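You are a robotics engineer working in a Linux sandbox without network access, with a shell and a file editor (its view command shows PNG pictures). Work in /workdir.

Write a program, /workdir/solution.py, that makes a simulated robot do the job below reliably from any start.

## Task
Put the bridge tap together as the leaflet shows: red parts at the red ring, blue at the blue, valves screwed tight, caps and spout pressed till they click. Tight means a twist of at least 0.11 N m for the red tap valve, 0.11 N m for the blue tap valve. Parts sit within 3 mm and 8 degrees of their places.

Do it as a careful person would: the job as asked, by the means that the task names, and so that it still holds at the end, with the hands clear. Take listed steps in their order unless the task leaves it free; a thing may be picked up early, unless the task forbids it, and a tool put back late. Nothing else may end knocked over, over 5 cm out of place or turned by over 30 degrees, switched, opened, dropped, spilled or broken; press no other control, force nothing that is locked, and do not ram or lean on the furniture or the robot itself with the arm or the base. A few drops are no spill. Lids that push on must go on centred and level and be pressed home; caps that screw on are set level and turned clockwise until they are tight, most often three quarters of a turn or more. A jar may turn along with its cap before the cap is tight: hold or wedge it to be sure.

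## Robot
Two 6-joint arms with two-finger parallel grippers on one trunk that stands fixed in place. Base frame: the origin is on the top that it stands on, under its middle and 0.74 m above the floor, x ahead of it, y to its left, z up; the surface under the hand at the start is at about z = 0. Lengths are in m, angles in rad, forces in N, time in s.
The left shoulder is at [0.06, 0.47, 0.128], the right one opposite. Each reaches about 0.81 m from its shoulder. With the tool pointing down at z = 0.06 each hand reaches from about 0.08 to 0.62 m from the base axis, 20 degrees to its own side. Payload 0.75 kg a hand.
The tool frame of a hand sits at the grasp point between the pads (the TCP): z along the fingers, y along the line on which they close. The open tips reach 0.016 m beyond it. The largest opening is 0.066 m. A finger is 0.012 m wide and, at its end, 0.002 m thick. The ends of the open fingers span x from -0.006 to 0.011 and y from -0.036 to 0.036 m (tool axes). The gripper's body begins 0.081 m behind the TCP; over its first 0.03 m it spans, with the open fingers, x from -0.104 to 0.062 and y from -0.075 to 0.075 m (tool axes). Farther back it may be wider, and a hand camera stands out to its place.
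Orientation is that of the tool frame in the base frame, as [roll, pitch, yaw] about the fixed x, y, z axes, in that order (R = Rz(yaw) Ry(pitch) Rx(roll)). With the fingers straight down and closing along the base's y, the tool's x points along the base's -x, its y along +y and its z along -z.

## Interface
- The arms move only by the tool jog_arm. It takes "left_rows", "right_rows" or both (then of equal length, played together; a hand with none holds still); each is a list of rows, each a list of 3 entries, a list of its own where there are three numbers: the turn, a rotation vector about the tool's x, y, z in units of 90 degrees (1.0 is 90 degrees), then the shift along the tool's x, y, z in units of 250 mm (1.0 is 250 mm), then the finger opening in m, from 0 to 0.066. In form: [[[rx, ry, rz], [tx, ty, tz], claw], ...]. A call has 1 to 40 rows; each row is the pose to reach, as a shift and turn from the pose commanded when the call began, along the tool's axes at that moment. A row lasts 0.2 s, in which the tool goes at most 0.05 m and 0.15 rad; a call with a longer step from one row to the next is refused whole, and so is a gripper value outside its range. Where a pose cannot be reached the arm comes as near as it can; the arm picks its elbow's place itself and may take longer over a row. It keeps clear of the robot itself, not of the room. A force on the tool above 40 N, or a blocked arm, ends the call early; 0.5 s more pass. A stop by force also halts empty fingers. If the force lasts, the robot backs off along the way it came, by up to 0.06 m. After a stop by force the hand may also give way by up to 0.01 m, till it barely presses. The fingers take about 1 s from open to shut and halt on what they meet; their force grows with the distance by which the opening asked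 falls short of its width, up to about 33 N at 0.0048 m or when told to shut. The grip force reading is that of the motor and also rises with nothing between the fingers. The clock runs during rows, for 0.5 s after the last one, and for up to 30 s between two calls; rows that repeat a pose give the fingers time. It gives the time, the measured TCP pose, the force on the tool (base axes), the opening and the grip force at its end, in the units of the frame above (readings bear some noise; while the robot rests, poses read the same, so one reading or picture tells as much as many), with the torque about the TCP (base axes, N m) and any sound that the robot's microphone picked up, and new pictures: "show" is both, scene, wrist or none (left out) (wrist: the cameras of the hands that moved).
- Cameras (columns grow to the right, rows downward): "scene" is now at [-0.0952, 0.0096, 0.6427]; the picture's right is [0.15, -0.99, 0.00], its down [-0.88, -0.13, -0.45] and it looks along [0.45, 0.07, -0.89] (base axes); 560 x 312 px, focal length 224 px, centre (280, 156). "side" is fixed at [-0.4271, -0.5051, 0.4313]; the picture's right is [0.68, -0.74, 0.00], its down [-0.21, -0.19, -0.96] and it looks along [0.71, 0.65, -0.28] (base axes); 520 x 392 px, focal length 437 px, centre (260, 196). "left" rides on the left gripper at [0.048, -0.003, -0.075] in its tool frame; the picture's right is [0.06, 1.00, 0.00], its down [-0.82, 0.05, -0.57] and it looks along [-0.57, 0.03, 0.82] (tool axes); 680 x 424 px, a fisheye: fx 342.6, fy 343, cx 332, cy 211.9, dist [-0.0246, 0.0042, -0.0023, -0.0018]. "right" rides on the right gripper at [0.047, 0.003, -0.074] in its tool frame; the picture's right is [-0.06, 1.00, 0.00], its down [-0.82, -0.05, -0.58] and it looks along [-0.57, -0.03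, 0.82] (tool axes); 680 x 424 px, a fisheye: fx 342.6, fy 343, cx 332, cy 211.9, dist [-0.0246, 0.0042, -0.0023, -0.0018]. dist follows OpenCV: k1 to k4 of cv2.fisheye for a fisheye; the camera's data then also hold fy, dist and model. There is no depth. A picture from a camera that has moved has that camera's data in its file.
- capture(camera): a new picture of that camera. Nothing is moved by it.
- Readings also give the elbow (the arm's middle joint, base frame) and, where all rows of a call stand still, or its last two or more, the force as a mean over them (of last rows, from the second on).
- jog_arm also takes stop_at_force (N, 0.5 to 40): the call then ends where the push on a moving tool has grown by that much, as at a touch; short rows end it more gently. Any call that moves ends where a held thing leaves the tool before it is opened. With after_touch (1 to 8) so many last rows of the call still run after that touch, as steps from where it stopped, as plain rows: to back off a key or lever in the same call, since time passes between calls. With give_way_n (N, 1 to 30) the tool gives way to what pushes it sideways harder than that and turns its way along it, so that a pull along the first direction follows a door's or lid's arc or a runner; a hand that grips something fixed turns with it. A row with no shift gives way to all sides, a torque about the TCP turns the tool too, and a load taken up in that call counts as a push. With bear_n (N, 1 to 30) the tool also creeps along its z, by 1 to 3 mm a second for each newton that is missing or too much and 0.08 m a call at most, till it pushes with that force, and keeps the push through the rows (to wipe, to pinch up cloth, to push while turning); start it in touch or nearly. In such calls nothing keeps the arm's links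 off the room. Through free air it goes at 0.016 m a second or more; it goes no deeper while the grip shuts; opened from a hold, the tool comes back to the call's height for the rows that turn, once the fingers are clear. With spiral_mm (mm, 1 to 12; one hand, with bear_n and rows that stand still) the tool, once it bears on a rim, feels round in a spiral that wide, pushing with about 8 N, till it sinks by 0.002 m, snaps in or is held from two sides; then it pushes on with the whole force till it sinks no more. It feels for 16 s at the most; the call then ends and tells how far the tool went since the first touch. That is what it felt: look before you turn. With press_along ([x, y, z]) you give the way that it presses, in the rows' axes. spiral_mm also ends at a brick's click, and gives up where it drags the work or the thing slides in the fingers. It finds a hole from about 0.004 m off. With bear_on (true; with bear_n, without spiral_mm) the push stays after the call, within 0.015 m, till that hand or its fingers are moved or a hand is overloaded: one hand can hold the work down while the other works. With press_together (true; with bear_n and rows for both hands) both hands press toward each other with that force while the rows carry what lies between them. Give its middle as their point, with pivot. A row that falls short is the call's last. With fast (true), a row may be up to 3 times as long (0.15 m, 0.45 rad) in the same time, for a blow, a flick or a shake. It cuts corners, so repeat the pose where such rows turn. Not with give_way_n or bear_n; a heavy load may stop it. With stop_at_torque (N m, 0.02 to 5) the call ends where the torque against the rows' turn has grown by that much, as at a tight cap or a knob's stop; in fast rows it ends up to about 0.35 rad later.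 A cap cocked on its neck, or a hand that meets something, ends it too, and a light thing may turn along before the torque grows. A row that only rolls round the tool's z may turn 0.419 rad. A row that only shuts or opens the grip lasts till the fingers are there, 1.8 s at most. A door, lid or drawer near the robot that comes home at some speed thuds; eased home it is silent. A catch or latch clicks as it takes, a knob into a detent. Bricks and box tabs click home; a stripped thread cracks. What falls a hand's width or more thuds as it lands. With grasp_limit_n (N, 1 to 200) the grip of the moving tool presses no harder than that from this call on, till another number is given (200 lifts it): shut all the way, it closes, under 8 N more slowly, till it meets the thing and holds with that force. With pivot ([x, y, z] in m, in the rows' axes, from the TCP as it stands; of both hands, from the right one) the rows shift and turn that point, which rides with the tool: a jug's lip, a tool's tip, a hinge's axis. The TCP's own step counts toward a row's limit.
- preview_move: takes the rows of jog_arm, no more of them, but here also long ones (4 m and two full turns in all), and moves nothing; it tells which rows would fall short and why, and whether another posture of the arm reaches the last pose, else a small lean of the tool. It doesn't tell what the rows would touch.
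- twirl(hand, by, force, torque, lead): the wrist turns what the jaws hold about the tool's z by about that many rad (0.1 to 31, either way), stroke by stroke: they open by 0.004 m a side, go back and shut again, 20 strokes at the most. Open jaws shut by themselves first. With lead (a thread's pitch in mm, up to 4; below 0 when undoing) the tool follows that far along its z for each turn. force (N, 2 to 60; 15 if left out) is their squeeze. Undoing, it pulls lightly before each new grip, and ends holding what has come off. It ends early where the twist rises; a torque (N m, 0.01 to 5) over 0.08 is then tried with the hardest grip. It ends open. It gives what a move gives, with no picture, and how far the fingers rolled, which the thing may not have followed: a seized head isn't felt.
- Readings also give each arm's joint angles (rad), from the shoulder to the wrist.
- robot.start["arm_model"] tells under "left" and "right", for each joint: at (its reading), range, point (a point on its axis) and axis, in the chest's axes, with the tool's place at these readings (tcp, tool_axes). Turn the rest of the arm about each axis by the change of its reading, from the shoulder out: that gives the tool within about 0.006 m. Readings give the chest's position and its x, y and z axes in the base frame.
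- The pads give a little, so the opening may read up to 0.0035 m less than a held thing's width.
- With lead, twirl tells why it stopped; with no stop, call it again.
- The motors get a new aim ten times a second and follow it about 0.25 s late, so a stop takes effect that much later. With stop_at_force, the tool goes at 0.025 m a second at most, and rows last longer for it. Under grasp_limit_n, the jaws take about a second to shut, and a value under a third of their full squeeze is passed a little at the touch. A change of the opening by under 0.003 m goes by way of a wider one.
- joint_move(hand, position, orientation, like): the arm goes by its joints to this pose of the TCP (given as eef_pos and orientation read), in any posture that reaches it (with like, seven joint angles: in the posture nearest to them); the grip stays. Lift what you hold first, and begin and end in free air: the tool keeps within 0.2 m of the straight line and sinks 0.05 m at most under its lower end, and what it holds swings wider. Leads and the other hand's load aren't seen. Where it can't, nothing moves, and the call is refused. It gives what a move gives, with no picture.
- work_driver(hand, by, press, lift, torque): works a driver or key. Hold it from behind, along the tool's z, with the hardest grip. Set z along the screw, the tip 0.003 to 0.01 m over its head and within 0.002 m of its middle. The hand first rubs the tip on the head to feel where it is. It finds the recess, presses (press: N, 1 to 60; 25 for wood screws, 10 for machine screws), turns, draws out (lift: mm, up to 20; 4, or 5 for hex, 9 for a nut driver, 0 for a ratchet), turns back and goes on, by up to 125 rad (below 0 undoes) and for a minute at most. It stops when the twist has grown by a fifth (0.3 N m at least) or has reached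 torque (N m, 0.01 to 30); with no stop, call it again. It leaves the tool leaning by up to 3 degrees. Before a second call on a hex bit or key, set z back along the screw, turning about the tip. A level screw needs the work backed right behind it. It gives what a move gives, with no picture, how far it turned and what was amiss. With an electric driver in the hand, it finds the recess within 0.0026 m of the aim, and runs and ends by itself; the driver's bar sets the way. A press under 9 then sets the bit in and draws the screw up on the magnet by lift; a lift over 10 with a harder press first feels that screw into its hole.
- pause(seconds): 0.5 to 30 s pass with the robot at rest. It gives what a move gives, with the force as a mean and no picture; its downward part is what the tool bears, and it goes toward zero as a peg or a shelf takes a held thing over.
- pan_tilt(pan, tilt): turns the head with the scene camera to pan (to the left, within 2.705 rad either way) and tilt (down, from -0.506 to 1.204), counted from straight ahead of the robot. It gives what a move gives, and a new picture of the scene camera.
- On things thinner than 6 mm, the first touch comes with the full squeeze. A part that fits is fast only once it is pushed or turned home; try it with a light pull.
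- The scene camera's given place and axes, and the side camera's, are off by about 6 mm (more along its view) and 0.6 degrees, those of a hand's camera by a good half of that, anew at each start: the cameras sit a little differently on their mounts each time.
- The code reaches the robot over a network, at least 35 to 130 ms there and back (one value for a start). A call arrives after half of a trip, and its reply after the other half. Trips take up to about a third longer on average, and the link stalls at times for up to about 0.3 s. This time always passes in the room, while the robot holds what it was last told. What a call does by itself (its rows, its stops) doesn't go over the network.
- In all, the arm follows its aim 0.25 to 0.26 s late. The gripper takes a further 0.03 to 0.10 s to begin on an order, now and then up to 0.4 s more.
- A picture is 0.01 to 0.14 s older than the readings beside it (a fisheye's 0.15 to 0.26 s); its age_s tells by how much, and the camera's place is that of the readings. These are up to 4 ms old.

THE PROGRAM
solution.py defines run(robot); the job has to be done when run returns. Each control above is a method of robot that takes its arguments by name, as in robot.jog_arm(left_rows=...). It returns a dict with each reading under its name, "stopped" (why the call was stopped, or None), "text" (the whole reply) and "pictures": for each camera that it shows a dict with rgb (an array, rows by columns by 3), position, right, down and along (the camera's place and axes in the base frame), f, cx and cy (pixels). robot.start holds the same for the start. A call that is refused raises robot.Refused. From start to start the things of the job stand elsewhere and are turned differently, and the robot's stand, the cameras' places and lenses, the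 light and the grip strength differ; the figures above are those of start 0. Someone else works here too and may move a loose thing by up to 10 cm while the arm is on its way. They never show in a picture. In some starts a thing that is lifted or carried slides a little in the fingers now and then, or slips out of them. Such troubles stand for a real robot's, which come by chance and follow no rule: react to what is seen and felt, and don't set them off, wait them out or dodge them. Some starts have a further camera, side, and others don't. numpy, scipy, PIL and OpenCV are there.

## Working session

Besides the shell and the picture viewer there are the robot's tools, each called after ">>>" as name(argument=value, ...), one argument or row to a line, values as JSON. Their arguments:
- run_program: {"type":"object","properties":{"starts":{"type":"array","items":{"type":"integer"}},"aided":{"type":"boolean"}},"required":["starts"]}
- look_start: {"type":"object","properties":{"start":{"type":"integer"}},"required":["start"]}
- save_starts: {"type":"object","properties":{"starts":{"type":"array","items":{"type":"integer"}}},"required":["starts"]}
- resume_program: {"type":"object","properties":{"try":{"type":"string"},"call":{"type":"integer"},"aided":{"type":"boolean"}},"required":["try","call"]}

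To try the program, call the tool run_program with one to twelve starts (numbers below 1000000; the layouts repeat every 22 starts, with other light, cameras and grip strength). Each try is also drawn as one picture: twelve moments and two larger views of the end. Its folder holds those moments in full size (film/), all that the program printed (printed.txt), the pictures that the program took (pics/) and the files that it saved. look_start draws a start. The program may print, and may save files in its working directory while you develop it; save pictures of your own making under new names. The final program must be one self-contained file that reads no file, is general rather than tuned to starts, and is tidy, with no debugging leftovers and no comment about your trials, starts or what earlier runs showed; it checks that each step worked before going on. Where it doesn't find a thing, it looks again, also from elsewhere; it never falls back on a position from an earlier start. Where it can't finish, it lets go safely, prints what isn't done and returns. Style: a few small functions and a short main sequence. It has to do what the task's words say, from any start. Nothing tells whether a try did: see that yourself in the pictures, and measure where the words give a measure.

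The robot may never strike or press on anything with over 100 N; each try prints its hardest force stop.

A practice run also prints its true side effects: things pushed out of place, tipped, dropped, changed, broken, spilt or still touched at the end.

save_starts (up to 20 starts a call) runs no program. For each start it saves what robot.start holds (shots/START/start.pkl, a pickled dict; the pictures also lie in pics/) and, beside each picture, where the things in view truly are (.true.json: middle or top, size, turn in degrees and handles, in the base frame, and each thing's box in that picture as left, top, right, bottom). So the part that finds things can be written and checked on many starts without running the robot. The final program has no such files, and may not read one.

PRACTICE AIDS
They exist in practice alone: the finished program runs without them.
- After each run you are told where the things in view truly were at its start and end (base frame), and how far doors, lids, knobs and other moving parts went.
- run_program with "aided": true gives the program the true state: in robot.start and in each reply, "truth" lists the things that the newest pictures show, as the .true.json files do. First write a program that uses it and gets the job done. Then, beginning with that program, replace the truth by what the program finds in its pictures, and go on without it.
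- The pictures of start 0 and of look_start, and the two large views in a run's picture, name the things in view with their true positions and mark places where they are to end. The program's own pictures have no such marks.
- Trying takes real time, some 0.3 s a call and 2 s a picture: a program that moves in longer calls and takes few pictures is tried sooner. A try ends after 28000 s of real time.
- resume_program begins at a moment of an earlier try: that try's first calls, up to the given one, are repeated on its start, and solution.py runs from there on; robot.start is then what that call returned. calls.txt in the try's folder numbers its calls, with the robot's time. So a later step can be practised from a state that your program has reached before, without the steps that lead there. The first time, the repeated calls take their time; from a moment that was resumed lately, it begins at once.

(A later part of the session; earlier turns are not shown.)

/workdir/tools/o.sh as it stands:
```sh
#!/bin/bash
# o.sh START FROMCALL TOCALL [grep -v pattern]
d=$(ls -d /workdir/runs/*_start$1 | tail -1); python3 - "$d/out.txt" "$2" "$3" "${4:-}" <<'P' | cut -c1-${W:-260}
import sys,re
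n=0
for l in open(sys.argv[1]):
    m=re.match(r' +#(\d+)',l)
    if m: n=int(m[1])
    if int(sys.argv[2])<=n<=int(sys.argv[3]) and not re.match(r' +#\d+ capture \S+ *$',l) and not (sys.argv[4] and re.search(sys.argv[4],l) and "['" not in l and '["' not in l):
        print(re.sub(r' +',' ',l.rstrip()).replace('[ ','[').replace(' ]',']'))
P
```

```bash
cd /workdir; cat src/10_geometry.py src/20_shapes.py src/22_models.py src/30_view.py
```

```text
import contextlib
import dataclasses
import functools
import itertools

import cv2
import numpy as np
from scipy import ndimage
from scipy.spatial import KDTree
from scipy.spatial.transform import Rotation

MM = 1e-3
DEG = np.pi / 180
UP = np.array([0.0, 0.0, 1.0])


class Trouble(Exception):
    """A step did not work out."""


# ---------------------------------------------------------------- poses (4 x 4 matrices)

def frame(place=(0, 0, 0), turn=(0, 0, 0)):
    """The pose with this origin and rotation vector; takes stacks as well."""
    place, turn = np.broadcast_arrays(np.asarray(place, float), np.asarray(turn, float))
    pose = np.zeros(place.shape[:-1] + (4, 4))
    pose[..., :3, :3] = Rotation.from_rotvec(turn.reshape(-1, 3).copy()).as_matrix().reshape(place.shape + (3,))
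    pose[..., :3, 3], pose[..., 3, 3] = place, 1
    return pose


def about(axis, angle):
    return frame(turn=np.multiply.outer(angle, np.eye(3)["xyz".index(axis)]))


def inverse(pose):
    return np.linalg.inv(pose)


def origin(pose):
    return pose[..., :3, 3]


def apply(pose, points):
    """Any points through one pose, or a list of points through each of a stack of poses."""
    return np.asarray(points) @ pose[..., :3, :3].swapaxes(-1, -2) + (origin(pose) if pose.ndim == 2 else pose[..., None, :3, 3])


def nudged(pose, change, pivot=None):
    """The pose shifted by change[:3] and turned by change[3:], in its own axes or the pivot's."""
    step = frame(change[..., :3], change[..., 3:])
    return pose @ step if pivot is None else pivot @ step @ inverse(pivot) @ pose


def difference(pose, other):
    """The change that nudges other onto pose."""
    step = inverse(other) @ pose
    return np.concatenate([origin(step), Rotation.from_matrix(step[..., :3, :3]).as_rotvec()], -1)


def raised(pose, height):
    return frame(np.multiply.outer(height, UP)) @ pose


def backed(pose, distance):
    return pose @ frame(np.multiply.outer(distance, -UP))


def dot(vectors, others):
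    return np.einsum("...i,...i", vectors, others)


def length(vectors):
    return np.sqrt(dot(vectors, vectors))


def unit(vectors):
    return vectors / (length(vectors)[..., None] + 1e-12)


def bearing(vector):
    return np.arctan2(vector[..., 1], vector[..., 0])


def lean(pose):
    """The angle between a pose's z axis and the vertical."""
    return np.arccos(np.clip(pose[..., 2, 2], -1, 1))


def upright(pose):
    return frame(origin(pose), bearing(pose[:, 0]) * UP)


def wrapped(angle, period=2 * np.pi):
    return (angle + period / 2) % period - period / 2


def circle(count):
    return np.arange(count) * 2 * np.pi / count


def products(*stacks):
    """Every chain of one pose from each stack."""
    return functools.reduce(lambda a, b: (a.reshape(-1, 1, 4, 4) @ b).reshape(-1, 4, 4), stacks)


def pointing(place, heading, tilt=0.0):
    """The tool at a place, fingers down and then raised by tilt toward the heading; one pose for each combination."""
    return products(frame(place), about("z", heading), about("y", np.pi - np.asarray(tilt)))


# ---------------------------------------------------------------- shapes of the things (mm)

class Tube:
    """A surface through a run of rings, each given by its pose and radius; weight is how much its contour counts, seen end on."""

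    def __init__(self, poses, radii, weight=1.0):
        self.poses, self.radii, self.weight = poses, radii, weight
        spokes = about("z", np.linspace(0, 2 * np.pi, 41))[:, :3, 0]
        self.grid = origin(poses)[:, None] + radii[:, None, None] * np.einsum("kij,nj->kni", poses[:, :3, :3], spokes)
        self.normals = np.cross(self.grid[1:, 1:] - self.grid[:-1, :-1], self.grid[1:, :-1] - self.grid[:-1, 1:])
        course = unit(np.diff(self.grid[:, 0], axis=0))
        self.sharp = dot(course[1:], course[:-1]) < 0.75

    def moved(self, pose):
        return Tube(pose @ self.poses, self.radii, self.weight)

    def outline(self, eye):
        """The mesh's edges that are silhouettes or creases from there."""
        grid = self.grid
        front = dot(eye - grid[1:, 1:], self.normals) > 0
        along = front != np.roll(front, 1, axis=1)
        around = (front[1:] != front[:-1]) | (front[1:] & self.sharp[:, None])
        return np.concatenate([np.stack([grid[:-1, :-1], grid[1:, :-1]], 2)[along],
                               np.stack([grid[1:-1, :-1], grid[1:-1, 1:]], 2)[around]])


class Shape:
    """Tubes, and boxes given by two corners."""

    def __init__(self, tubes, boxes=()):
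        self.tubes, self.boxes = tubes, boxes
        self.discs = np.concatenate([tube.poses for tube in tubes])
        self.radii = np.concatenate([tube.radii for tube in tubes])
        rims = [MM * polyline([(a, b, z), (x, b, z), (x, y, z), (a, y, z), (a, b, z)], 15) for (a, b, _), (x, y, z) in boxes]
        self.edges = np.reshape([edge for rim in rims for edge in zip(rim, rim[1:])], (-1, 2, 3))
        self.cloud = np.concatenate([tube.grid[:, :-1:3].reshape(-1, 3) for tube in tubes]
                                    + [MM * lattice(low, high, 5) for low, high in boxes if high[2] > low[2]] + rims)
        self.middle, self.size = (self.cloud.max(0) + self.cloud.min(0)) / 2, np.ptp(self.cloud, axis=0).max()

    def outline(self, eye):
        """Evenly spread points on the contours that show from there, and their directions."""
        pieces = [tube.outline(eye) for tube in self.tubes] + [self.edges]
        weights = [tube.weight ** abs(unit(apply(inverse(tube.poses[0]), eye))[2]) for tube in self.tubes] + [0.5]
        weights = np.repeat(weights, [len(piece) for piece in pieces])
        first, last = np.concatenate(pieces).transpose(1, 0, 2)
        run = np.r_[0, np.cumsum(weights * length(unit(last - eye) - unit(first - eye)))]
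        count = int(np.clip(run[-1] / 0.008, 80, 450))
        share, index = np.modf(np.interp((np.arange(count) + 0.5) * run[-1] / count, run, np.arange(len(run))))
        course = (last - first)[index.astype(int)]
        points = first[index.astype(int)] + share[:, None] * course
        rays, axes, gaps = unit(eye - points), self.discs[:, :3, 2], origin(self.discs) - points[:, None]
        reach = dot(gaps, axes) / (rays @ axes.T + 1e-9)
        hidden = ((reach > MM) & (length(rays[:, None] * reach[..., None] - gaps) < self.radii - 0.2 * MM)).any(1)
        return points[~hidden], unit(course[~hidden])


def polyline(corners, step):
    """Points along the corners, at most a step apart."""
    corners = np.asarray(corners, float)
    legs = [np.linspace(a, b, int(length(b - a) / step) + 1, endpoint=False) for a, b in zip(corners, corners[1:])]
    return np.concatenate(legs + [corners[-1:]])


def lattice(low, high, step):
    """Points that fill a box, at most a step apart."""
    ticks = [np.linspace(a, b, int(np.ceil((b - a) / step)) + 1) for a, b in zip(low, high)]
    return np.array(list(itertools.product(*ticks)))


def lathe(profile, pose=np.eye(4), weight=1.0):
    """A turned piece from its (radius, height) pairs."""
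    radii, heights = polyline(profile, 4).T * MM
    return Tube(pose @ frame(np.outer(heights, UP)), radii, weight)


POSTS = {"blue": frame([0.075, 0, 0.0862]), "red": frame([-0.075, 0, 0.0862])}
SOCKET = frame([0, 0, 0.0942])
BODY = Shape([lathe([(27.3, -43), (27.3, -40.7), (20, -36)], post, 0.6) for post in POSTS.values()]
             + [lathe([(19, -36), (19, -10)], post, 0) for post in POSTS.values()]
             + [lathe([(20.1, -10), (20.1, 0), (10.3, 0), (10.3, -1)], post) for post in POSTS.values()]
             + [lathe([(16, -2), (16, 0), (9.35, 0), (9.35, -1)], SOCKET), lathe([(16, -40), (16, -2)], SOCKET, 0),
                lathe([(10, -60), (10, 60)], frame([0, 0, 0.063], [0, np.pi / 2, 0]), 0)],
             [((-135, -80, 0), (135, 80, 38.8))])
RING = Shape([lathe([(20, -20), (20, -8)])])
BOARD = Shape([lathe([(11, 41), (10.5, 41), (10.5, 40)], frame([x, 0.085, 0])) for x in (-0.045, 0.045)]
              + [lathe([(3, 9), (3, 24), (0, 24)], frame([x, -0.085, 0])) for x in (-0.05, 0.05)],
              [((-125, -150, 9), (125, 150, 9)), ((-90, 60, 9), (90, 110, 41))])
VALVE = Shape([lathe([(0, 0), (6.3, 0), (8.1, 2), (8.2, 12)]), lathe([(8.2, 12), (8.2, 19), (9.6, 20), (9.6, 28)]),
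               lathe([(9.6, 28), (12, 28), (12, 40), (11, 40)], weight=0),
               lathe([(11, 40), (10.4, 40), (10.4, 48), (9.6, 50), (7.8, 51), (3.8, 51)]),
               lathe([(3.9, 51), (3.9, 80), (3.5, 81.3), (2.7, 82), (0, 82)])])
SHROUD = Shape([lathe([(13.7, 1), (13.7, 0), (19, 0), (18.5, 17), (16.5, 22), (12, 25), (8, 26)]),
                lathe([(8, 26), (4.7, 26), (4.7, 25)], weight=5), lathe([(4.7, 26), (0, 26)]), lathe([(0, 0), (13.7, 0)])])
HEAD = Shape([lathe([(4.4, 1), (4.4, 0), (10, 0), (11.2, 3), (10.5, 16), (8.8, 20), (4.4, 20), (4.4, 19)]),
              lathe([(0, 0), (4.4, 0)]), lathe([(4.4, 20), (0, 20)])]
             + [lathe([(3.2, 11), (3, 18), (4.9, 25), (4.6, 27), (3, 29), (0, 29)],
                      about("z", turn) @ frame([0, 0, 0.013], [0, np.pi / 2, 0])) for turn in circle(4) + np.pi / 4])
CAP = Shape([lathe([(4.2, 1), (4.2, 0), (9.4, 0), (9.4, 10.3), (8.2, 13), (4.9, 14.7), (0, 15.2)]), lathe([(0, 0), (4.2, 0)])])
ARCH = frame([0, -0.055, 0.112]) @ about("x", np.linspace(0, np.pi, 40)) @ frame([0, 0.055, 0])
SPOUT = Shape([lathe([(0, 0), (7, 0), (8.5, 1.5), (8.5, 25), (14, 25), (14, 37), (9, 42)], weight=2), lathe([(9, 42), (9, 112)]),
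               Tube(ARCH, np.full(len(ARCH), 0.009)), lathe([(9, 0), (9, 7), (10.5, 7), (10.5, 26), (0, 26)], ARCH[-1])])
STAND = Shape([lathe([(10, 25), (9.5, 25), (9.5, 24)])],
              [((-165, -245, -5), (85, 55, -5)), ((-20, -20, -5), (20, 20, 25)), ((-12, -122, -5), (12, -98, 86))])
SPOUT_ON_STAND = Shape(SPOUT.tubes, STAND.boxes)

FINGER_EDGES = MM * np.array([[(14.3, 15.3, -15.7), (7.3, 1.2, 18.1)], [(7.3, 0.1, 16.0), (-1.3, 0.1, 15.9)],
                              [(-2.0, 0.1, 15.7), (-24.1, 6.2, -45.1)], [(6.8, 3.8, -26.1), (8.5, 7.0, -40.9)],
                              [(9.7, 6.6, -43.6), (15.5, 7.1, -49.6)], [(15.5, 7.9, -55.8), (3.5, 7.6, -55.9)]])
FINGER_COVER = MM * polyline([(-2, 0, 17), (7, 0, 19), (15, 15, -15), (19, 25, -28), (22, 45, -36), (22, 150, -36),
                              (-100, 150, -90), (-42, 10, -90), (-24, 6, -45), (-2, 0, 17)], 8)


class Fingers:
    """The edges of the open fingers, in the tool's frame."""

    def __init__(self, opening):
        self.opening = opening

    def outline(self, eye):
        counts = (14, 6, 20, 5, 5, 6)
        points = np.concatenate([np.linspace(*edge, 2 * n + 1)[1::2] for edge, n in zip(FINGER_EDGES, counts)])
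        course = np.repeat(unit(FINGER_EDGES[:, 1] - FINGER_EDGES[:, 0]), counts, axis=0)
        return [np.concatenate([half, half * (1, -1, 1)]) for half in (points + (0, self.opening / 2, 0), course)]


HAND_BOXES = [((-15, -75, -98), (15, 75, -72)), ((20, -10, -88), (62, 10, -72)), ((-112, -22, -135), (-65, 22, -92)),
              ((-65, -12, -128), (-20, 12, -85)), ((-35, -30, -230), (20, 30, -110))]


def hand_cloud(opening):
    """Points all over a hand, in the tool's frame."""
    back = np.r_[0:24:4, 24:90:9]
    low, high, thick = (np.interp(back, (0, 32, 66, 88), run) for run in ((-2, -14, -26, -20), (7, 15, 26, 20), (2, 15, 27, 35)))
    corners = itertools.product((low, (low + high) / 2, high), (back / 10, thick))
    finger = MM * np.concatenate([np.c_[x, y, 16 - back] for x, y in corners]) + (0, opening / 2, 0)
    return np.concatenate([finger, finger * (1, -1, 1)] + [MM * lattice(*box, 24) for box in HAND_BOXES])


class Kind:
    """A kind of part: how it may lie, how it is held and how it goes on. Measures are given in mm and degrees.

    It is held across the z axis of the pose hold, where it has that width, with the fingertips reaching past by bite. Its
    foot goes to the height seat; higher by entry it meets what it goes on, and higher by lift it is well clear.
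    """

    def __init__(self, name, shape, tips, width, hold, seat, entry, lift, turns=24, bite=4, coloured=False, clicks=False):
        self.name, self.shape, self.coloured, self.clicks = name, shape, coloured, clicks
        self.width, self.opening, self.entry, self.lift = MM * np.array([width, width + 18, entry, lift])
        self.tips = DEG * np.array(tips)
        self.seats = level(seat) @ about("z", circle(turns) + np.pi / 4 * (turns == 4))
        grasps = pointing((0, 0, 0), circle(turns), np.arange(-30, 151, 10) * DEG)
        slant = np.sin(lean(grasps))
        self.grasps = hold @ backed(raised(grasps, 0.0018 * slant), MM * (16 - bite - 4 * slant ** 4)) @ frame([-0.0025, 0, 0])
        self.tilts = np.pi - lean(self.grasps)


def level(height):
    return frame(MM * height * UP)


BALANCE = ARCH[16]  # right over the spout's centre of mass: held anywhere else, its weight turns it between the pads
VALVES = Kind("valve", VALVE, tips=(0, 90), width=22.5, hold=level(37), seat=-22, entry=22, lift=42, coloured=True)
SHROUDS = Kind("shroud", SHROUD, tips=(0, 25, 90, 180), width=38, hold=level(12), seat=0, entry=30, lift=68)
HEADS = Kind("cross head", HEAD, tips=(0, 28, 180), width=25, hold=level(10), seat=26, entry=28, lift=42, turns=4)
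CAPS = Kind("cap", CAP, tips=(0, 90, 137, 180), width=19, hold=level(8.5), seat=46, entry=9, lift=23, coloured=True, clicks=True)
SPOUTS = Kind("spout", SPOUT, tips=(0, -90, 90), width=16, hold=BALANCE, seat=-25, entry=25, lift=50, bite=12, clicks=True)
KINDS = (VALVES, SHROUDS, HEADS, CAPS, SPOUTS)


@dataclasses.dataclass(eq=False)
class Part:
    kind: Kind
    colour: str
    pose: np.ndarray
    fast: bool = False

    @property
    def middle(self):
        return apply(self.pose, self.kind.shape.middle)

    @property
    def cloud(self):
        return apply(self.pose, self.kind.shape.cloud)


# ---------------------------------------------------------------- pictures

SEEN = 0.3  # the least quality of a fit that shows a part to be there


def camera_pose(picture):
    axes = np.transpose([picture["right"], picture["down"], picture["along"]])
    return frame(picture["position"], Rotation.from_matrix(axes).as_rotvec())


def sample(image, pixels, method=cv2.INTER_LINEAR):
    pixels = np.asarray(pixels, np.float32)
    values = cv2.remap(image, pixels.reshape(-1, pixels.shape[-2], 2), None, method)
    return values.reshape(pixels.shape[:-1] + image.shape[2:])


class View:
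    """A picture, the pose of its camera, its edges and the part of it that nothing hides."""

    def __init__(self, picture, pose):
        self.lens, self.pose, self.blurred = picture, pose, {}
        self.play = 1.5  # pixels by which the pose may be off
        self.focus = np.float32([picture["f"], picture.get("fy", picture["f"])])
        self.centre = np.float32([picture["cx"], picture["cy"]])
        rgb = np.asarray(picture["rgb"], np.float32)
        self.rgb = rgb / max(np.percentile(rgb.mean(2), 70), 1)
        light = np.log(cv2.GaussianBlur(self.rgb, (0, 0), 0.7).mean(2) + 0.5)
        colour = np.log(cv2.GaussianBlur(self.rgb, (0, 0), 1.2) + 0.25)
        self.features = np.dstack([1.5 * light, 4 * (colour[..., 0] - colour[..., 1]), 3 * (colour[..., 1] - colour[..., 2])])
        self.slopes = [cv2.Sobel(self.features, -1, *order, scale=1 / 8) for order in ((1, 0), (0, 1))]
        self.free = np.pad(np.ones(np.array(light.shape) - 6, np.float32), 3)
        self.grid = np.dstack(np.indices(light.shape)[::-1])
        if "dist" in picture:
            self.free *= length(self.grid - self.centre) < picture["f"]

    def widening(self, angle):
        return np.polyval(np.float32([*self.lens["dist"][::-1], 1]), np.minimum(angle, 1.3) ** 2)

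    def pixels(self, points):
        x, y, z = np.float32(np.tensordot(self.pose[:3, :3], points - origin(self.pose), (0, -1)))
        aside = np.sqrt(x * x + y * y) + 1e-9
        angle = np.arctan2(aside, z)
        scale = (angle * self.widening(angle) if "dist" in self.lens else np.tan(np.minimum(angle, 1.5))) / aside
        return np.stack([centre + focus * scale * part for centre, focus, part in zip(self.centre, self.focus, (x, y))], -1)

    def places(self, pixels, height):
        """Where the pixels' rays meet a level plane."""
        offsets = (np.asarray(pixels) - self.centre) / self.focus
        angle = np.arctan(length(offsets))[..., None]
        for _ in range(6 * ("dist" in self.lens)):
            angle = length(offsets)[..., None] / self.widening(angle)
        rays = np.concatenate([unit(offsets) * np.sin(angle), np.cos(angle)], -1) @ self.pose[:3, :3].T
        return origin(self.pose) + rays * (height - self.pose[2, 3]) / np.minimum(rays[..., 2:], -0.01)

    def painted(self, shape, pose):
        """A drawing of a shape with a number for each tube, odd where it would mirror the ceiling."""
        faces = []
        for index, tube in enumerate(shape.tubes):
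            grid, normals = apply(pose, tube.grid), unit(tube.normals) @ pose[:3, :3].T
            pixels, sight = self.pixels(grid), (grid[1:, 1:] + grid[:-1, :-1]) / 2 - origin(self.pose)
            corners = np.stack([pixels[1:, 1:], pixels[1:, :-1], pixels[:-1, :-1], pixels[:-1, 1:]], 2)
            facing = dot(sight, normals)
            numbers = 2 * index + 2 + (sight[..., 2] > 2 * facing * normals[..., 2])
            faces += zip(length(sight)[facing < 0], numbers[facing < 0].tolist(), (16 * corners[facing < 0]).astype(np.int32))
        drawing = np.zeros(self.free.shape, np.uint8)
        for _, number, corners in sorted(faces, key=lambda face: -face[0]):
            cv2.fillConvexPoly(drawing, corners, number, shift=4)
        return drawing

    def hide(self, drawing, margin=3):
        self.free[ndimage.binary_dilation(drawing, iterations=margin)] = 0
        self.blurred = {}

    def tints(self):
        """Masks of what is red, blue or grey beside the wood of the bench."""
        colour = np.log(cv2.GaussianBlur(self.rgb, (0, 0), self.focus[0] / 270) + 0.1)
        warmth = colour[..., :1] - colour[..., 1:]
        lit = self.free * self.rgb.max(2) > 0.6
        distance = length(self.places(self.grid[lit], 0) - (0.25, 0, 0))
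        wood = np.median(warmth[lit][distance <= max(0.55, np.percentile(distance, 25))], 0)
        redness, warmth = np.moveaxis(warmth - wood, -1, 0)
        blue = warmth < (-0.72 if "dist" in self.lens else -0.58)  # the scene camera's coarse picture makes small things paler
        return {"red": redness > 0.38, "blue": blue, "grey": (warmth < -0.22) & ~ndimage.binary_dilation(blue, iterations=3)}

    def edges(self, blur):
        """The edges' strength and direction, as vectors of the doubled angle."""
        if not self.blurred:
            x, y = self.slopes
            xx, xy, yy = dot(x, x), dot(x, y), dot(y, y)
            self.blurred[0] = np.dstack([xx - yy, 2 * xy]) * (self.free / (xx + yy + 0.05 ** 2))[..., None]
        if blur not in self.blurred:
            self.blurred[blur] = cv2.GaussianBlur(self.blurred[0], (0, 0), blur)
        return self.blurred[blur]

    def agreement(self, pixels, courses, blur):
        """How well contours through these pixels, in these directions, lie on the edges."""
        x, y = np.moveaxis(courses, -1, 0)
        return np.einsum("...ni,i...n", sample(self.edges(blur), pixels), np.array([y * y - x * x, -2 * x * y])) / x.shape[-1]

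    def nearest_edges(self, pixels, normals, reach):
        """For each contour point, how far along its normal the best edge lies, and how clear it is."""
        steps = np.arange(-reach, reach + 0.1, 0.25)
        probes = pixels[:, None] + normals[:, None] * steps[:, None]
        slope = length(sum(sample(self.slopes[i], probes, cv2.INTER_CUBIC) * normals[:, i, None, None] for i in (0, 1)))
        peaks = np.pad((slope[:, 1:-1] > slope[:, :-2]) & (slope[:, 1:-1] >= slope[:, 2:]), ((0, 0), (1, 1)))
        clear = peaks * sample(self.free, probes) * slope ** 2 / (slope ** 2 + 0.04 ** 2)
        best = (clear * np.sqrt(slope) * np.exp(-(steps / reach) ** 2)).argmax(1)
        return steps[best], clear[np.arange(len(best)), best]


class Fit:
    """The pose near a guess at which a shape's contours lie on the edges of some views.

    spread is the guess's uncertainty in mm and degrees, along the guess's axes or the pivot's. change holds how far the
    pose is off the guess in units of that, and then how far two views' pictures are shifted against each other.
    quality is the share of the visible contour that has found an edge.
    """

    def __init__(self, views, shape, guess, spread, pivot=None):
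        self.views, self.shape, self.guess, self.pivot = views, shape, guess, pivot
        self.spread = np.multiply(spread, np.repeat([MM, DEG], 3))
        self.change = np.zeros(8)
        self.search()
        for reach in (4, 3, 2, 2):
            self.refine(reach)

    @property
    def pose(self):
        return nudged(self.guess, self.change[:6] * self.spread, self.pivot)

    def contour(self, view):
        """The contour's pixels, its directions, and the pixels' motion for each unit of change."""
        pose = self.pose
        points, course = self.shape.outline(origin(inverse(pose) @ view.pose))
        pixels = view.pixels(apply(pose, points))
        courses = unit(view.pixels(apply(pose, points + 1e-4 * course)) - pixels)
        near = nudged(self.guess, (self.change[:6] + 0.01 * np.eye(6)) * self.spread, self.pivot)
        play = view.play * ((view is self.views[0]) - (view is self.views[-1])) * np.eye(2)[:, None] * np.ones(pixels.shape)
        motion = np.float32(np.r_[100 * (view.pixels(apply(near, points)) - pixels), play])
        return np.float32(pixels + np.tensordot(self.change[6:], play, 1)), courses, motion

    def search(self, count=1000):
        """Evolves a crowd of poses on ever sharper edges."""
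        random = np.random.default_rng(0)
        crowd = random.normal(size=(2 * count, 8))
        pixels, _, motion = self.contour(self.views[0])
        coarsest = np.clip(np.round(min(length(pixels.std(0)), length(motion).max()) / 5), 2, 8)
        for blur in np.minimum((8, 8, 4, 4, 4, 2, 2, 2, 1, 1), coarsest):
            score = 0
            for view in self.views:
                pixels, courses, motion = self.contour(view)
                score += view.agreement(pixels + np.tensordot(np.float32(crowd - self.change), motion, 1), courses, blur)
            best = crowd[np.argsort(-score * np.exp(-0.01 * (crowd ** 2).sum(1)))[:count // 20]]
            self.change = best[0]
            a, b, c = random.choice(best, (3, count))
            young = a + (b - c) * random.uniform(0, 0.75, (count, 1)) + random.normal(0, 0.01 * blur, (count, 8))
            crowd = np.concatenate([best, young])

    def matches(self, view, reach):
        pixels, courses, motion = self.contour(view)
        normals = courses[:, ::-1] * (1, -1)
        return dot(motion, normals).T, sample(view.free, pixels), *view.nearest_edges(pixels, normals, reach)

    def refine(self, reach):
        effect, free, gaps, clear = map(np.concatenate, zip(*(self.matches(view, reach) for view in self.views)))
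        step = np.zeros(8)
        for _ in range(8):
            weights = clear / (1 + (3 * (gaps - effect @ step) / reach) ** 2)
            certainty = effect.T @ (effect * weights[:, None]) / 4 + np.eye(8)
            step = np.linalg.solve(certainty, effect.T @ (weights * gaps) / 4 - self.change)
        self.change = self.change + step
        self.doubt = np.linalg.inv(certainty)[:6, :6] * np.outer(self.spread, self.spread)
        self.quality = weights.sum() / max(free.sum(), 0.2 * len(free))


def best_fit(views, shape, guess, spread, pivot=None, others=()):
    """A fit near the guess, or one farther off if that is clearly better; after a poor one the other guesses are tried too."""
    near = Fit(views, shape, guess, spread, pivot)
    strained = length(near.change) > 3.5
    guesses = [guess, *others] if strained or near.quality < 0.42 else [guess]
    far = max((Fit(views, shape, guess, np.multiply(spread, 3), pivot) for guess in guesses), key=lambda fit: fit.quality)
    return far if far.quality > near.quality * (1 if strained else 1.18) else near
```

```bash
cd /workdir/tools; W=200 ./o.sh 131 228 330 | head -150
```

```text
 #228 t598 r 8 [237.1 -97.3 166.7] lag [0. 1.8 8.2] F [0.5 2.3 -6.2] Tz 0.04 w37.1
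== measure
 #229 t600 joint r 0 [237.1 -97.1 167.4] lag [0. 0.2 0.7] F [3.8 8. 2.1] Tz -0.01 w37.1
 #230 t602 r 9 [220.5 -149.3 221.9] lag [-0.8 -1.4 0.7] F [4.4 10.1 4.5] Tz 0.02 w66.1
 #232 t608 r 16 [187.8 -82. 221.9] lag [-0.2 0.6 0.7] F [-1.1 -12.1 -5.7] Tz 0.09 w66.1
 fit views_of_tap tap R14 q0.53 [249.9 -24.8 -0.1] lean 0.3@-149 yaw 80.6 chg [0.4 -0.3 -0.4] [0.3 0. 0.1]
 fit views_of_tap tap R14 q0.53 [250.1 -24.6 -0.3] lean 0.5@-147 yaw 80.6 chg [0.4 -0.4 -0.8] [0.5 0.1 0.1]
 fit views_of_tap tap R15 q0.54 [249.6 -27. -1.2] lean 0.3@127 yaw 80.6 chg [1.6 -1.2 -0.9] [0.1 -0.3 0.]
 fit views_of_tap tap R15 q0.53 [249.7 -27. -1.3] lean 0.3@133 yaw 80.6 chg [1.6 -1.1 -1.] [0.1 -0.3 0.]
 fit measure VALVE R14 R15 q0.54 [-75.1 0.3 58.4] lean 0.1@-74 yaw -149.2 chg [-0.1 -0.3 0.2] [-0.1 0. 0.2] TRUE d[0. -0.2 0.4] yaw -158.0 tilt 0 z 0.058
 fit measure VALVE R14 R15 q0.54 [-75.2 0.4 58.3] lean 0.2@-42 yaw -148.0 chg [-0. -0.4 0.1] [-0.2 -0.1 1.4] TRUE d[-0. -0.2 0.3] yaw -158.0 tilt 0 z 0.058
== install blue shroud @233
 PLAN cost 1.1 left False cpu 2
 PLAN cost 0.8 left False cpu 3
== take_hold left shroud [49.4 191.4 0.6] lean 0.0@-155 yaw -0.7 grasp z25 az-120 tilt10
 #234 t617 r 15 [318.2 -470. 302.1] lag [0.1 0.8 -0.2] F [8.1 0.5 5.6] Tz -0.05 w66.1
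 #235 t622 l 20 [56.1 198.4 74.4] lag [2.4 -0.1 -0.1] F [1.3 -1.9 4.5] Tz -0.11 w56.2
 fit take_hold SHROUD L30 q0.42 [49.7 190.4 0.1] lean 0.3@-138 yaw -0.5 chg [0.3 -1. -0.6] [0.2 -0.2 0.2] TRUE d[-0.2 -0.7 0.1] yaw -130.0 tilt 0 z 0.0
 #237 t624 l 5 [52.7 193.7 48.2] lag [1.1 0.1 -1.1] F [0. -0.2 4.4] Tz -0.03 w56.2
 #238 t626 l 6 [50.1 189.8 24.3] lag [0.7 -0.2 -0.3] F [0.6 -1.3 5.1] Tz -0.1 w56.2
 #239 t627 l 1 [50. 190.2 23.8] lag [0.6 0.2 -0.8] F [1.5 -2.8 8.1] Tz -0.04 w36.4
 #240 t629 l 13 [49.6 186.9 85.6] lag [0.1 -3.5 -7.] F [-0.3 -1.2 5.1] Tz -0.08 w0.0 ['stopped in row 11 (left hand): the held thing left the tool; the commanded pose is now the measured one']
PRINT Trouble: the shroud has left the fingers.
== recover
 #241 t631 l 1 [49.3 184.6 87.2] lag [-0.3 -2.3 1.6] F [0. -1.3 -5.5] Tz 0.01 w16.0
 #242 t633 l 8 [52. 190.4 136.7] lag [-1.6 -2.5 0.4] F [-0.9 -2.1 -7.5] Tz 0.08 w16.0
== survey
 #243 t634 joint l 0 [52. 190.4 137.] lag [0. 0. 0.3] F [0.2 0.9 -3.] Tz 0.06 w16.0
 #244 t638 l 20 [318.6 471.4 301.3] lag [1.8 0.6 -0.9] F [-2.2 -0.1 -7.] Tz 0.0 w16.0
 #245 pan_tilt S2
== examine
 #246 t654 l 17 [23.5 158.6 131.6] lag [-0.5 1.4 0.3] F [0. -0.9 3.8] Tz 0.04 w65.9
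 #248 t660 l 23 [79.3 233.7 131.3] lag [0.5 1. -0.1] F [1.8 -7.3 2.9] Tz 0.02 w65.9
 RECOG L31 L32 grey h22 shroud [62.6 185.9 1.8] lean 0.0@-105 yaw -0.4 q0.35 TRUE d[0.7 -0.2 1.8] yaw -119.0 tilt 0 z 0.0 |SHROUD 2 q0.35 e688 |SHROUD 2 q0.35 e682 |SHROUD 6 q0.32 e450 |SHROUD 15 q0.3
== install blue shroud @249
 PLAN cost 1.5 left False cpu 2
 PLAN cost 1.0 left False cpu 1
== take_hold left shroud [62.6 185.9 1.8] lean 0.0@-105 yaw -0.4 grasp z25 az-165 tilt10
 #250 t670 l 11 [69.9 188.1 77.] lag [-0.8 0.1 1.4] F [-0.4 7.8 0.2] Tz 0.02 w56.0
 fit take_hold SHROUD L33 q0.44 [61.7 185.8 0.6] lean 0.3@-161 yaw -0.4 chg [-1. -0.2 -1.3] [0.1 -0.2 -0.] TRUE d[-0.2 -0.4 0.6] yaw -119.0 tilt 0 z 0.0
 #252 t672 l 5 [66. 187.3 50.4] lag [0.7 0.5 0.7] F [0.3 0.7 5.2] Tz -0.14 w56.0
 #253 t674 l 6 [62.1 186. 25.2] lag [0.9 0.3 0.1] F [1.1 0.1 4.2] Tz -0.11 w56.0
 #254 t675 l 1 [61.2 185.6 24.7] lag [0. -0. -0.5] F [1.5 -3.7 7.7] Tz -0.11 w36.5
 #255 t678 l 13 [61.5 184.1 93.6] lag [0.3 -1.6 0.5] F [0.3 -1.2 -7.8] Tz 0.08 w36.5
 fit look_at_load SHROUD L34 q0.58 [62.2 183.4 69.2] lean 2.0@-178 yaw -0.2 chg [1.4 0.2 0.4] [-0.1 1.7 0.2] TRUE d[-0.2 -0.7 0.2] yaw -118.0 tilt 0 z 0.069
 fit look_at_load SHROUD L34 q0.58 [62.2 183.4 69.3] lean 2.1@-180 yaw 0.1 chg [1.4 0.2 0.4] [-0.2 1.7 -0.2] TRUE d[-0.1 -0.7 0.2] yaw -118.0 tilt 0 z 0.069
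== thread_on
== sight
 #257 t683 l 16 [252. 25.8 181.9] lag [0.7 0.1 3.] F [-2.7 4.3 1.4] Tz -0.06 w36.5
 fit look_at_load SHROUD L35 q0.55 [251.9 25.9 158.1] lean 1.6@73 yaw 50.3 chg [0.4 -0.1 -0.8] [0.1 -1.4 -0.] TRUE d[3.1 0.3 1.1] yaw -68.0 tilt 2 z 0.157
 fit look_at_load SHROUD L35 q0.61 [251.9 26. 158.9] lean 2.9@70 yaw 50.5 chg [0.6 -0.1 -1.7] [0.1 -2.7 -0.2] TRUE d[3.3 0.7 1.9] yaw -68.0 tilt 2 z 0.157
 fit see_body tap L35 q0.51 [248.8 -26.2 0.2] lean 0.2@-16 yaw 80.4 chg [-0.9 -0.3 0.2] [0.2 0.1 -0.1]
 #259 t685 l 5 [260.2 45.6 179.7] lag [-0.5 -0.3 -0.2] F [7.1 -14.7 1.6] Tz 0.04 w36.5
 #260 t687 l 8 [260.2 47. 151.3] lag [-0.5 1.2 -0.2] F [1.2 -1.3 4.] Tz -0.06 w36.5
 #261 t688 l 4 [260.7 45.6 147.3] lag [-0. -0.2 -0.2] F [-0.3 -1.1 3.8] Tz -0.03 w36.5
 #262 t690 l 5 [260.4 46.4 144.3] lag [-0.3 0.7 -0.2] F [0.7 -1.5 3.9] Tz -0.05 w36.5
 #263 t691 l 5 [261.4 46.7 140.9] lag [0.7 1. -0.5] F [-0.5 0.1 3.3] Tz -0.04 w36.5
 #264 t693 l 4 [261.7 46.1 139.3] lag [1. 0.4 0.8] F [0.7 -0.5 4.8] Tz -0.05 w36.5
 #265 t694 l 5 [261.5 46.7 134.8] lag [0.9 1. -0.6] F [1.1 -0.7 4.4] Tz -0.04 w36.5
 #266 t696 l 5 [261.3 46.9 131.3] lag [0.7 1.3 -1.1] F [1.8 -1.7 3.8] Tz -0.01 w36.5
 #267 t697 l 4 [261.6 46.7 128.5] lag [1. 1.1 -0.9] F [1.2 -1.7 4.4] Tz -0.04 w36.5
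 #268 t699 l 5 [261.8 46.9 124.6] lag [1.1 1.3 -0.8] F [0.1 -1.5 4.3] Tz -0.07 w36.5
 #269 t700 l 5 [261.8 46.8 121.] lag [1.1 1.2 -0.4] F [-0.7 1.1 3.5] Tz -0.03 w36.5
 #270 t702 l 5 [262.1 46.1 118.] lag [1.6 0.4 0.6] F [0.3 -1.8 4.4] Tz -0.08 w36.5
 #271 t704 l 5 [261.6 47.1 114.1] lag [1. 1.4 0.7] F [1.5 -0.6 4.9] Tz -0.04 w36.5
 #272 t705 l 5 [262. 46.4 110.3] lag [1.4 0.8 0.9] F [1.2 -0.3 6.2] Tz -0.07 w36.5
 #273 t706 l 5 [262.2 45.9 110.1] lag [1.6 0.1 4.6] F [2.3 -1.3 14.1] Tz -0.1 w36.5
 #274 t708 l 1 [262.2 45.9 110.2] lag [1.5 0.1 4.7] F [-0.3 1.8 -1.1] Tz 0.05 w52.6
 #275 t710 l 8 [265.5 52.7 160.2] lag [-0.3 -1.2 0.8] F [0.1 -2.3 -6.1] Tz 0.05 w52.6
== measure
 #276 t715 l 12 [234. 87.3 200.4] lag [-0.9 1.2 0.7] F [4.3 -11.1 3.] Tz 0.0 w65.5
 #278 t720 l 16 [300.5 76.4 200.1] lag [0.9 0.7 0.3] F [-8.3 11.6 -5.2] Tz 0.13 w65.5
 fit views_of_tap tap L36 q0.44 [248.6 -26.3 1.4] lean 0.4@91 yaw 80.1 chg [-0.6 0.2 0.9] [-0.2 0.3 -0.4]
 fit views_of_tap tap L36 q0.42 [248.6 -25.2 2.1] lean 0.2@128 yaw 80.4 chg [-0.3 1. 2.] [-0.1 0. -0.2]
 fit views_of_tap tap L37 q0.44 [248.5 -26.1 0.5] lean 0.4@72 yaw 80.4 chg [-0. 0.6 -0.] [-0.1 0.4 0.2]
 fit views_of_tap tap L37 q0.46 [248.5 -26.3 0.7] lean 0.5@68 yaw 80.4 chg [0. 0.6 0.] [-0.2 0.5 0.3]
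 fit measure SHROUD L36 L37 q0.43 [74.3 -0.3 88.8] lean 0.5@159 yaw -29.4 chg [-0.4 -0.6 2.6] [0.1 -0.5 0.3] TRUE d[-0.9 0.3 2.8] yaw -68.0 tilt 0 z 0.086
 fit measure SHROUD L36 L37 q0.45 [73.9 -0.7 88.5] lean 1.3@83 yaw -26.2 chg [-0.6 -1.2 2.3] [-1.2 -0.5 3.5] TRUE d[-0.8 -0. 2.5] yaw -68.0 tilt 0 z 0.086
== install red shroud @279
 PLAN cost 2.3 left False cpu 2
== take_hold left shroud [410. 66.3 1.2] lean 0.0@23 yaw 0.4 grasp z24 az-15 tilt30
 #280 t728 l 22 [381.1 75.3 68.7] lag [-1.2 1.8 -0.2] F [1.8 -1.1 4.4] Tz 0.13 w55.4
 fit take_hold SHROUD L38 q0.43 [409.3 67.5 2.3] lean 0.1@-68 yaw 0.6 chg [-0.7 1.2 1.1] [0.1 0. 0.2] TRUE d[3.4 3.3 2.3] yaw 141.0 tilt 0 z 0.0
 #282 t730 l 5 [392. 71.2 48.1] lag [-1.6 -0.2 -0.2] F [-5.4 7.5 2.7] Tz 0.16 w55.4
 #283 t731 l 6 [406. 68.1 26.7] lag [0.3 -0.2 0.1] F [-4.7 7.5 2.7] Tz 0.22 w55.4
 #284 t732 l 1 [407.3 67.9 27.3] lag [1.6 -0.4 0.7] F [-5.7 8.4 2.3] Tz -0.02 w36.5
 #285 t736 l 13 [407.2 68.5 93.9] lag [1.5 0.1 -0.8] F [1.1 -2.2 -8.4] Tz -0.18 w36.5
 fit look_at_load SHROUD L39 q0.50 [409.9 67.6 69.] lean 1.1@154 yaw 0.9 chg [0.1 0. 0.3] [0.1 -1.1 -0.] TRUE d[3.8 4.6 2.] yaw 141.0 tilt 0 z 0.067
 fit look_at_load SHROUD L39 q0.50 [409.9 67.6 69.] lean 1.2@159 yaw -0.1 chg [0.1 -0. 0.2] [0.5 -1.2 0.9] TRUE d[3.8 4.6 2.] yaw 141.0 tilt 0 z 0.067
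== thread_on
== sight
 #287 t740 l 16 [240.5 -113.1 179.2] lag [-0.4 -0.3 -0.5] F [-5.2 17.7 -5.8] Tz -0.02 w36.5
 fit look_at_load SHROUD L40 q0.50 [241.3 -116.4 153.4] lean 0.2@-31 yaw -54.6 chg [-0.1 0. 1.] [0.1 -0.1 -0.1] TRUE d[5.3 1.4 2.4] yaw 85.0 tilt 2 z 0.151
 fit look_at_load SHROUD L40 q0.52 [241.4 -116.5 153.] lean 0.9@-58 yaw -54.7 chg [-0.2 0.1 1.5] [0.2 0.6 -0.] TRUE d[5.4 1.1 2.] yaw 85.0 tilt 2 z 0.151
 fit see_body tap L40 q0.42 [252. -25.9 -0.1] lean 0.2@137 yaw 80.3 chg [1.5 2.5 0.1] [0.1 -0.2 0.]
 #289 t742 l 4 [235.7 -96.4 176.6] lag [-2.6 0.9 -1.9] F [4.8 -19.8 1.7] Tz -0.01 w36.5
 #290 t744 l 8 [236.8 -96.1 151.4] lag [-1.3 1.3 -2.1] F [0.6 -1.6 4.2] Tz 0.0 w36.5
 #291 t745 l 4 [237. -96.8 149.7] lag [-1.1 0.6 0.2] F [-0.4 0.9 3.8] Tz -0.02 w36.5
 #292 t747 l 5 [236.9 -97. 145.3] lag [-1.3 0.5 -1.2] F [-0.8 3.7 3.3] Tz 0.0 w36.5
 #293 t748 l 4 [237.3 -97.2 143.1] lag [-0.8 0.2 -0.4] F [-0.1 -1.2 4.6] Tz -0.01 w36.5
 #294 t750 l 5 [238. -97. 139.6] lag [-0.1 0.4 -0.9] F [-1.5 5.1 3.4] Tz 0.03 w36.5
 #295 t751 l 4 [237.9 -97. 136.8] lag [-0.2 0.4 -0.7] F [-0.2 -1.5 4.] Tz -0.01 w36.5
 #296 t753 l 5 [238.1 -97.2 134.9] lag [-0.1 0.2 0.3] F [-0.5 0.7 5.] Tz 0.0 w36.5
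 #297 t754 l 5 [237.8 -96.4 130.6] lag [-0.3 1. -1.] F [0.6 -2.6 3.6] Tz -0.01 w36.5
 #298 t756 l 5 [237.7 -96.6 127.3] lag [-0.4 0.8 -0.2] F [-0.3 -1.3 4.6] Tz -0.02 w36.5
 #299 t757 l 5 [237.8 -97.2 123.7] lag [-0.3 0.2 0.1] F [-1. 1.1 5.5] Tz -0.01 w36.5
 #300 t759 l 5 [238. -97.1 120.3] lag [-0.1 0.3 0.7] F [-0.9 0.9 5.5] Tz -0.01 w36.5
 #301 t760 l 5 [238. -97. 116.8] lag [-0.2 0.4 1.2] F [0.3 0.6 4.6] Tz 0.0 w36.5
 #302 t762 l 5 [237.9 -97.3 113.7] lag [-0.2 -0.1 2.2] F [1.1 -2.3 7.4] Tz -0.01 w36.5
 #303 t764 l 5 [238.3 -98.1 113.6] lag [0.2 -1. 7.1] F [0. 0.4 13.5] Tz 0.05 w36.4
 #304 t765 l 1 [238.4 -98.1 113.7] lag [0.3 -0.9 7.2] F [0.8 0.6 1.2] Tz 0.0 w52.4
 #305 t768 l 8 [230.8 -74.5 157.1] lag [1.1 0.8 -0.3] F [5.2 -16.9 -0.9] Tz 0.0 w52.4
== measure
 #306 t770 l 5 [214.5 -33.4 185.5] lag [0.1 0. 0.4] F [4.2 -14.4 0.3] Tz 0.01 w66.1
 #308 t773 l 11 [277.6 -44.1 184.9] lag [0.6 -0.8 -0.2] F [-8.4 11.6 -4.3] Tz 0.2 w66.1
 fit views_of_tap tap L41 q0.52 [250.5 -25.5 1.1] lean 0.2@171 yaw 80.4 chg [0.7 1.5 1.1] [0.2 -0.2 0.1]
 fit views_of_tap tap L41 q0.52 [250.5 -25.5 1.2] lean 0.3@158 yaw 80.4 chg [0.6 1.5 1.3] [0.1 -0.2 0.1]
 fit views_of_tap tap L42 q0.46 [250.6 -25.6 0.7] lean 0.1@35 yaw 80.5 chg [0.9 0.7 0.7] [-0.1 0. 0.]
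 fit views_of_tap tap L42 q0.46 [251.1 -24.9 1.7] lean 0.2@-23 yaw 80.3 chg [0.6 1.3 1.7] [-0.1 0.1 -0.1]
 fit measure SHROUD L41 L42 q0.28 [-75.2 0.3 87.3] lean 0.4@-16 yaw -134.8 chg [-0.1 -0.3 1.1] [-0.3 -0.2 0.] TRUE d[-0.1 1.7 1.3] yaw 82.0 tilt 0 z 0.086
 fit measure SHROUD L41 L42 q0.32 [-76.5 0.4 87.1] lean 5.4@-3 yaw -137.6 chg [0.8 -1.3 0.9] [-4. -3.7 -2.9] TRUE d[-0.1 1.6 1.] yaw 82.0 tilt 0 z 0.086
PRINT Trouble: the shroud is not seen on the tap.
== recover
== survey
 #310 t780 l 21 [316.2 470.8 303.6] lag [-0.7 -0.1 1.7] F [7. -0.5 2.6] Tz 0.0 w66.1
 #311 pan_tilt S3
== install red shroud @311
== survey
 #312 pan_tilt S4
== look_around
 #313 t804 r 20 [294.8 -86.6 205.5] lag [1.4 -1.4 -2.7] F [-7.4 -10.1 -4.] Tz -0.01 w66.1
 #315 t810 r 18 [180.3 -48.8 206.4] lag [0.5 -0.5 -1.8] F [1.7 14.6 4.4] Tz -0.05 w66.1
 #317 t816 r 18 [195.4 -310.5 207.] lag [2. -0.8 -1.2] F [4.6 5.1 2.5] Tz -0.03 w66.1
 #319 t821 r 21 [77.1 -249.5 206.8] lag [0.9 0.5 -1.4] F [1.5 -4.9 -2.7] Tz 0.0 w66.1
 #321 t826 r 13 [127.5 -103.2 206.4] lag [0.3 0.3 -1.8] F [-1.2 -6.5 -2.8] Tz -0.05 w66.1
 #323 t831 r 16 [220.6 -55.4 204.5] lag [0.4 0.8 -3.7] F [-6.2 -12. -4.8] Tz -0.04 w66.1
 #325 t837 r 25 [319.4 -468.9 300.4] lag [1.3 2. -1.9] F [8.7 0.9 5.6] Tz 0.01 w66.1
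 #326 t844 l 25 [220.4 208.7 208.5] lag [0.2 2.6 0.3] F [0.1 0.5 3.2] Tz -0.04 w66.1
 #328 t850 l 26 [77.7 185.6 209.2] lag [1.5 2.3 1.] F [-1.1 -9.8 3.1] Tz 0.03 w66.1
 #330 t858 l 26 [220.8 423. 209.7] lag [0.6 0.2 1.5] F [7.8 -1.1 2.2] Tz 0.05 w66.1
```

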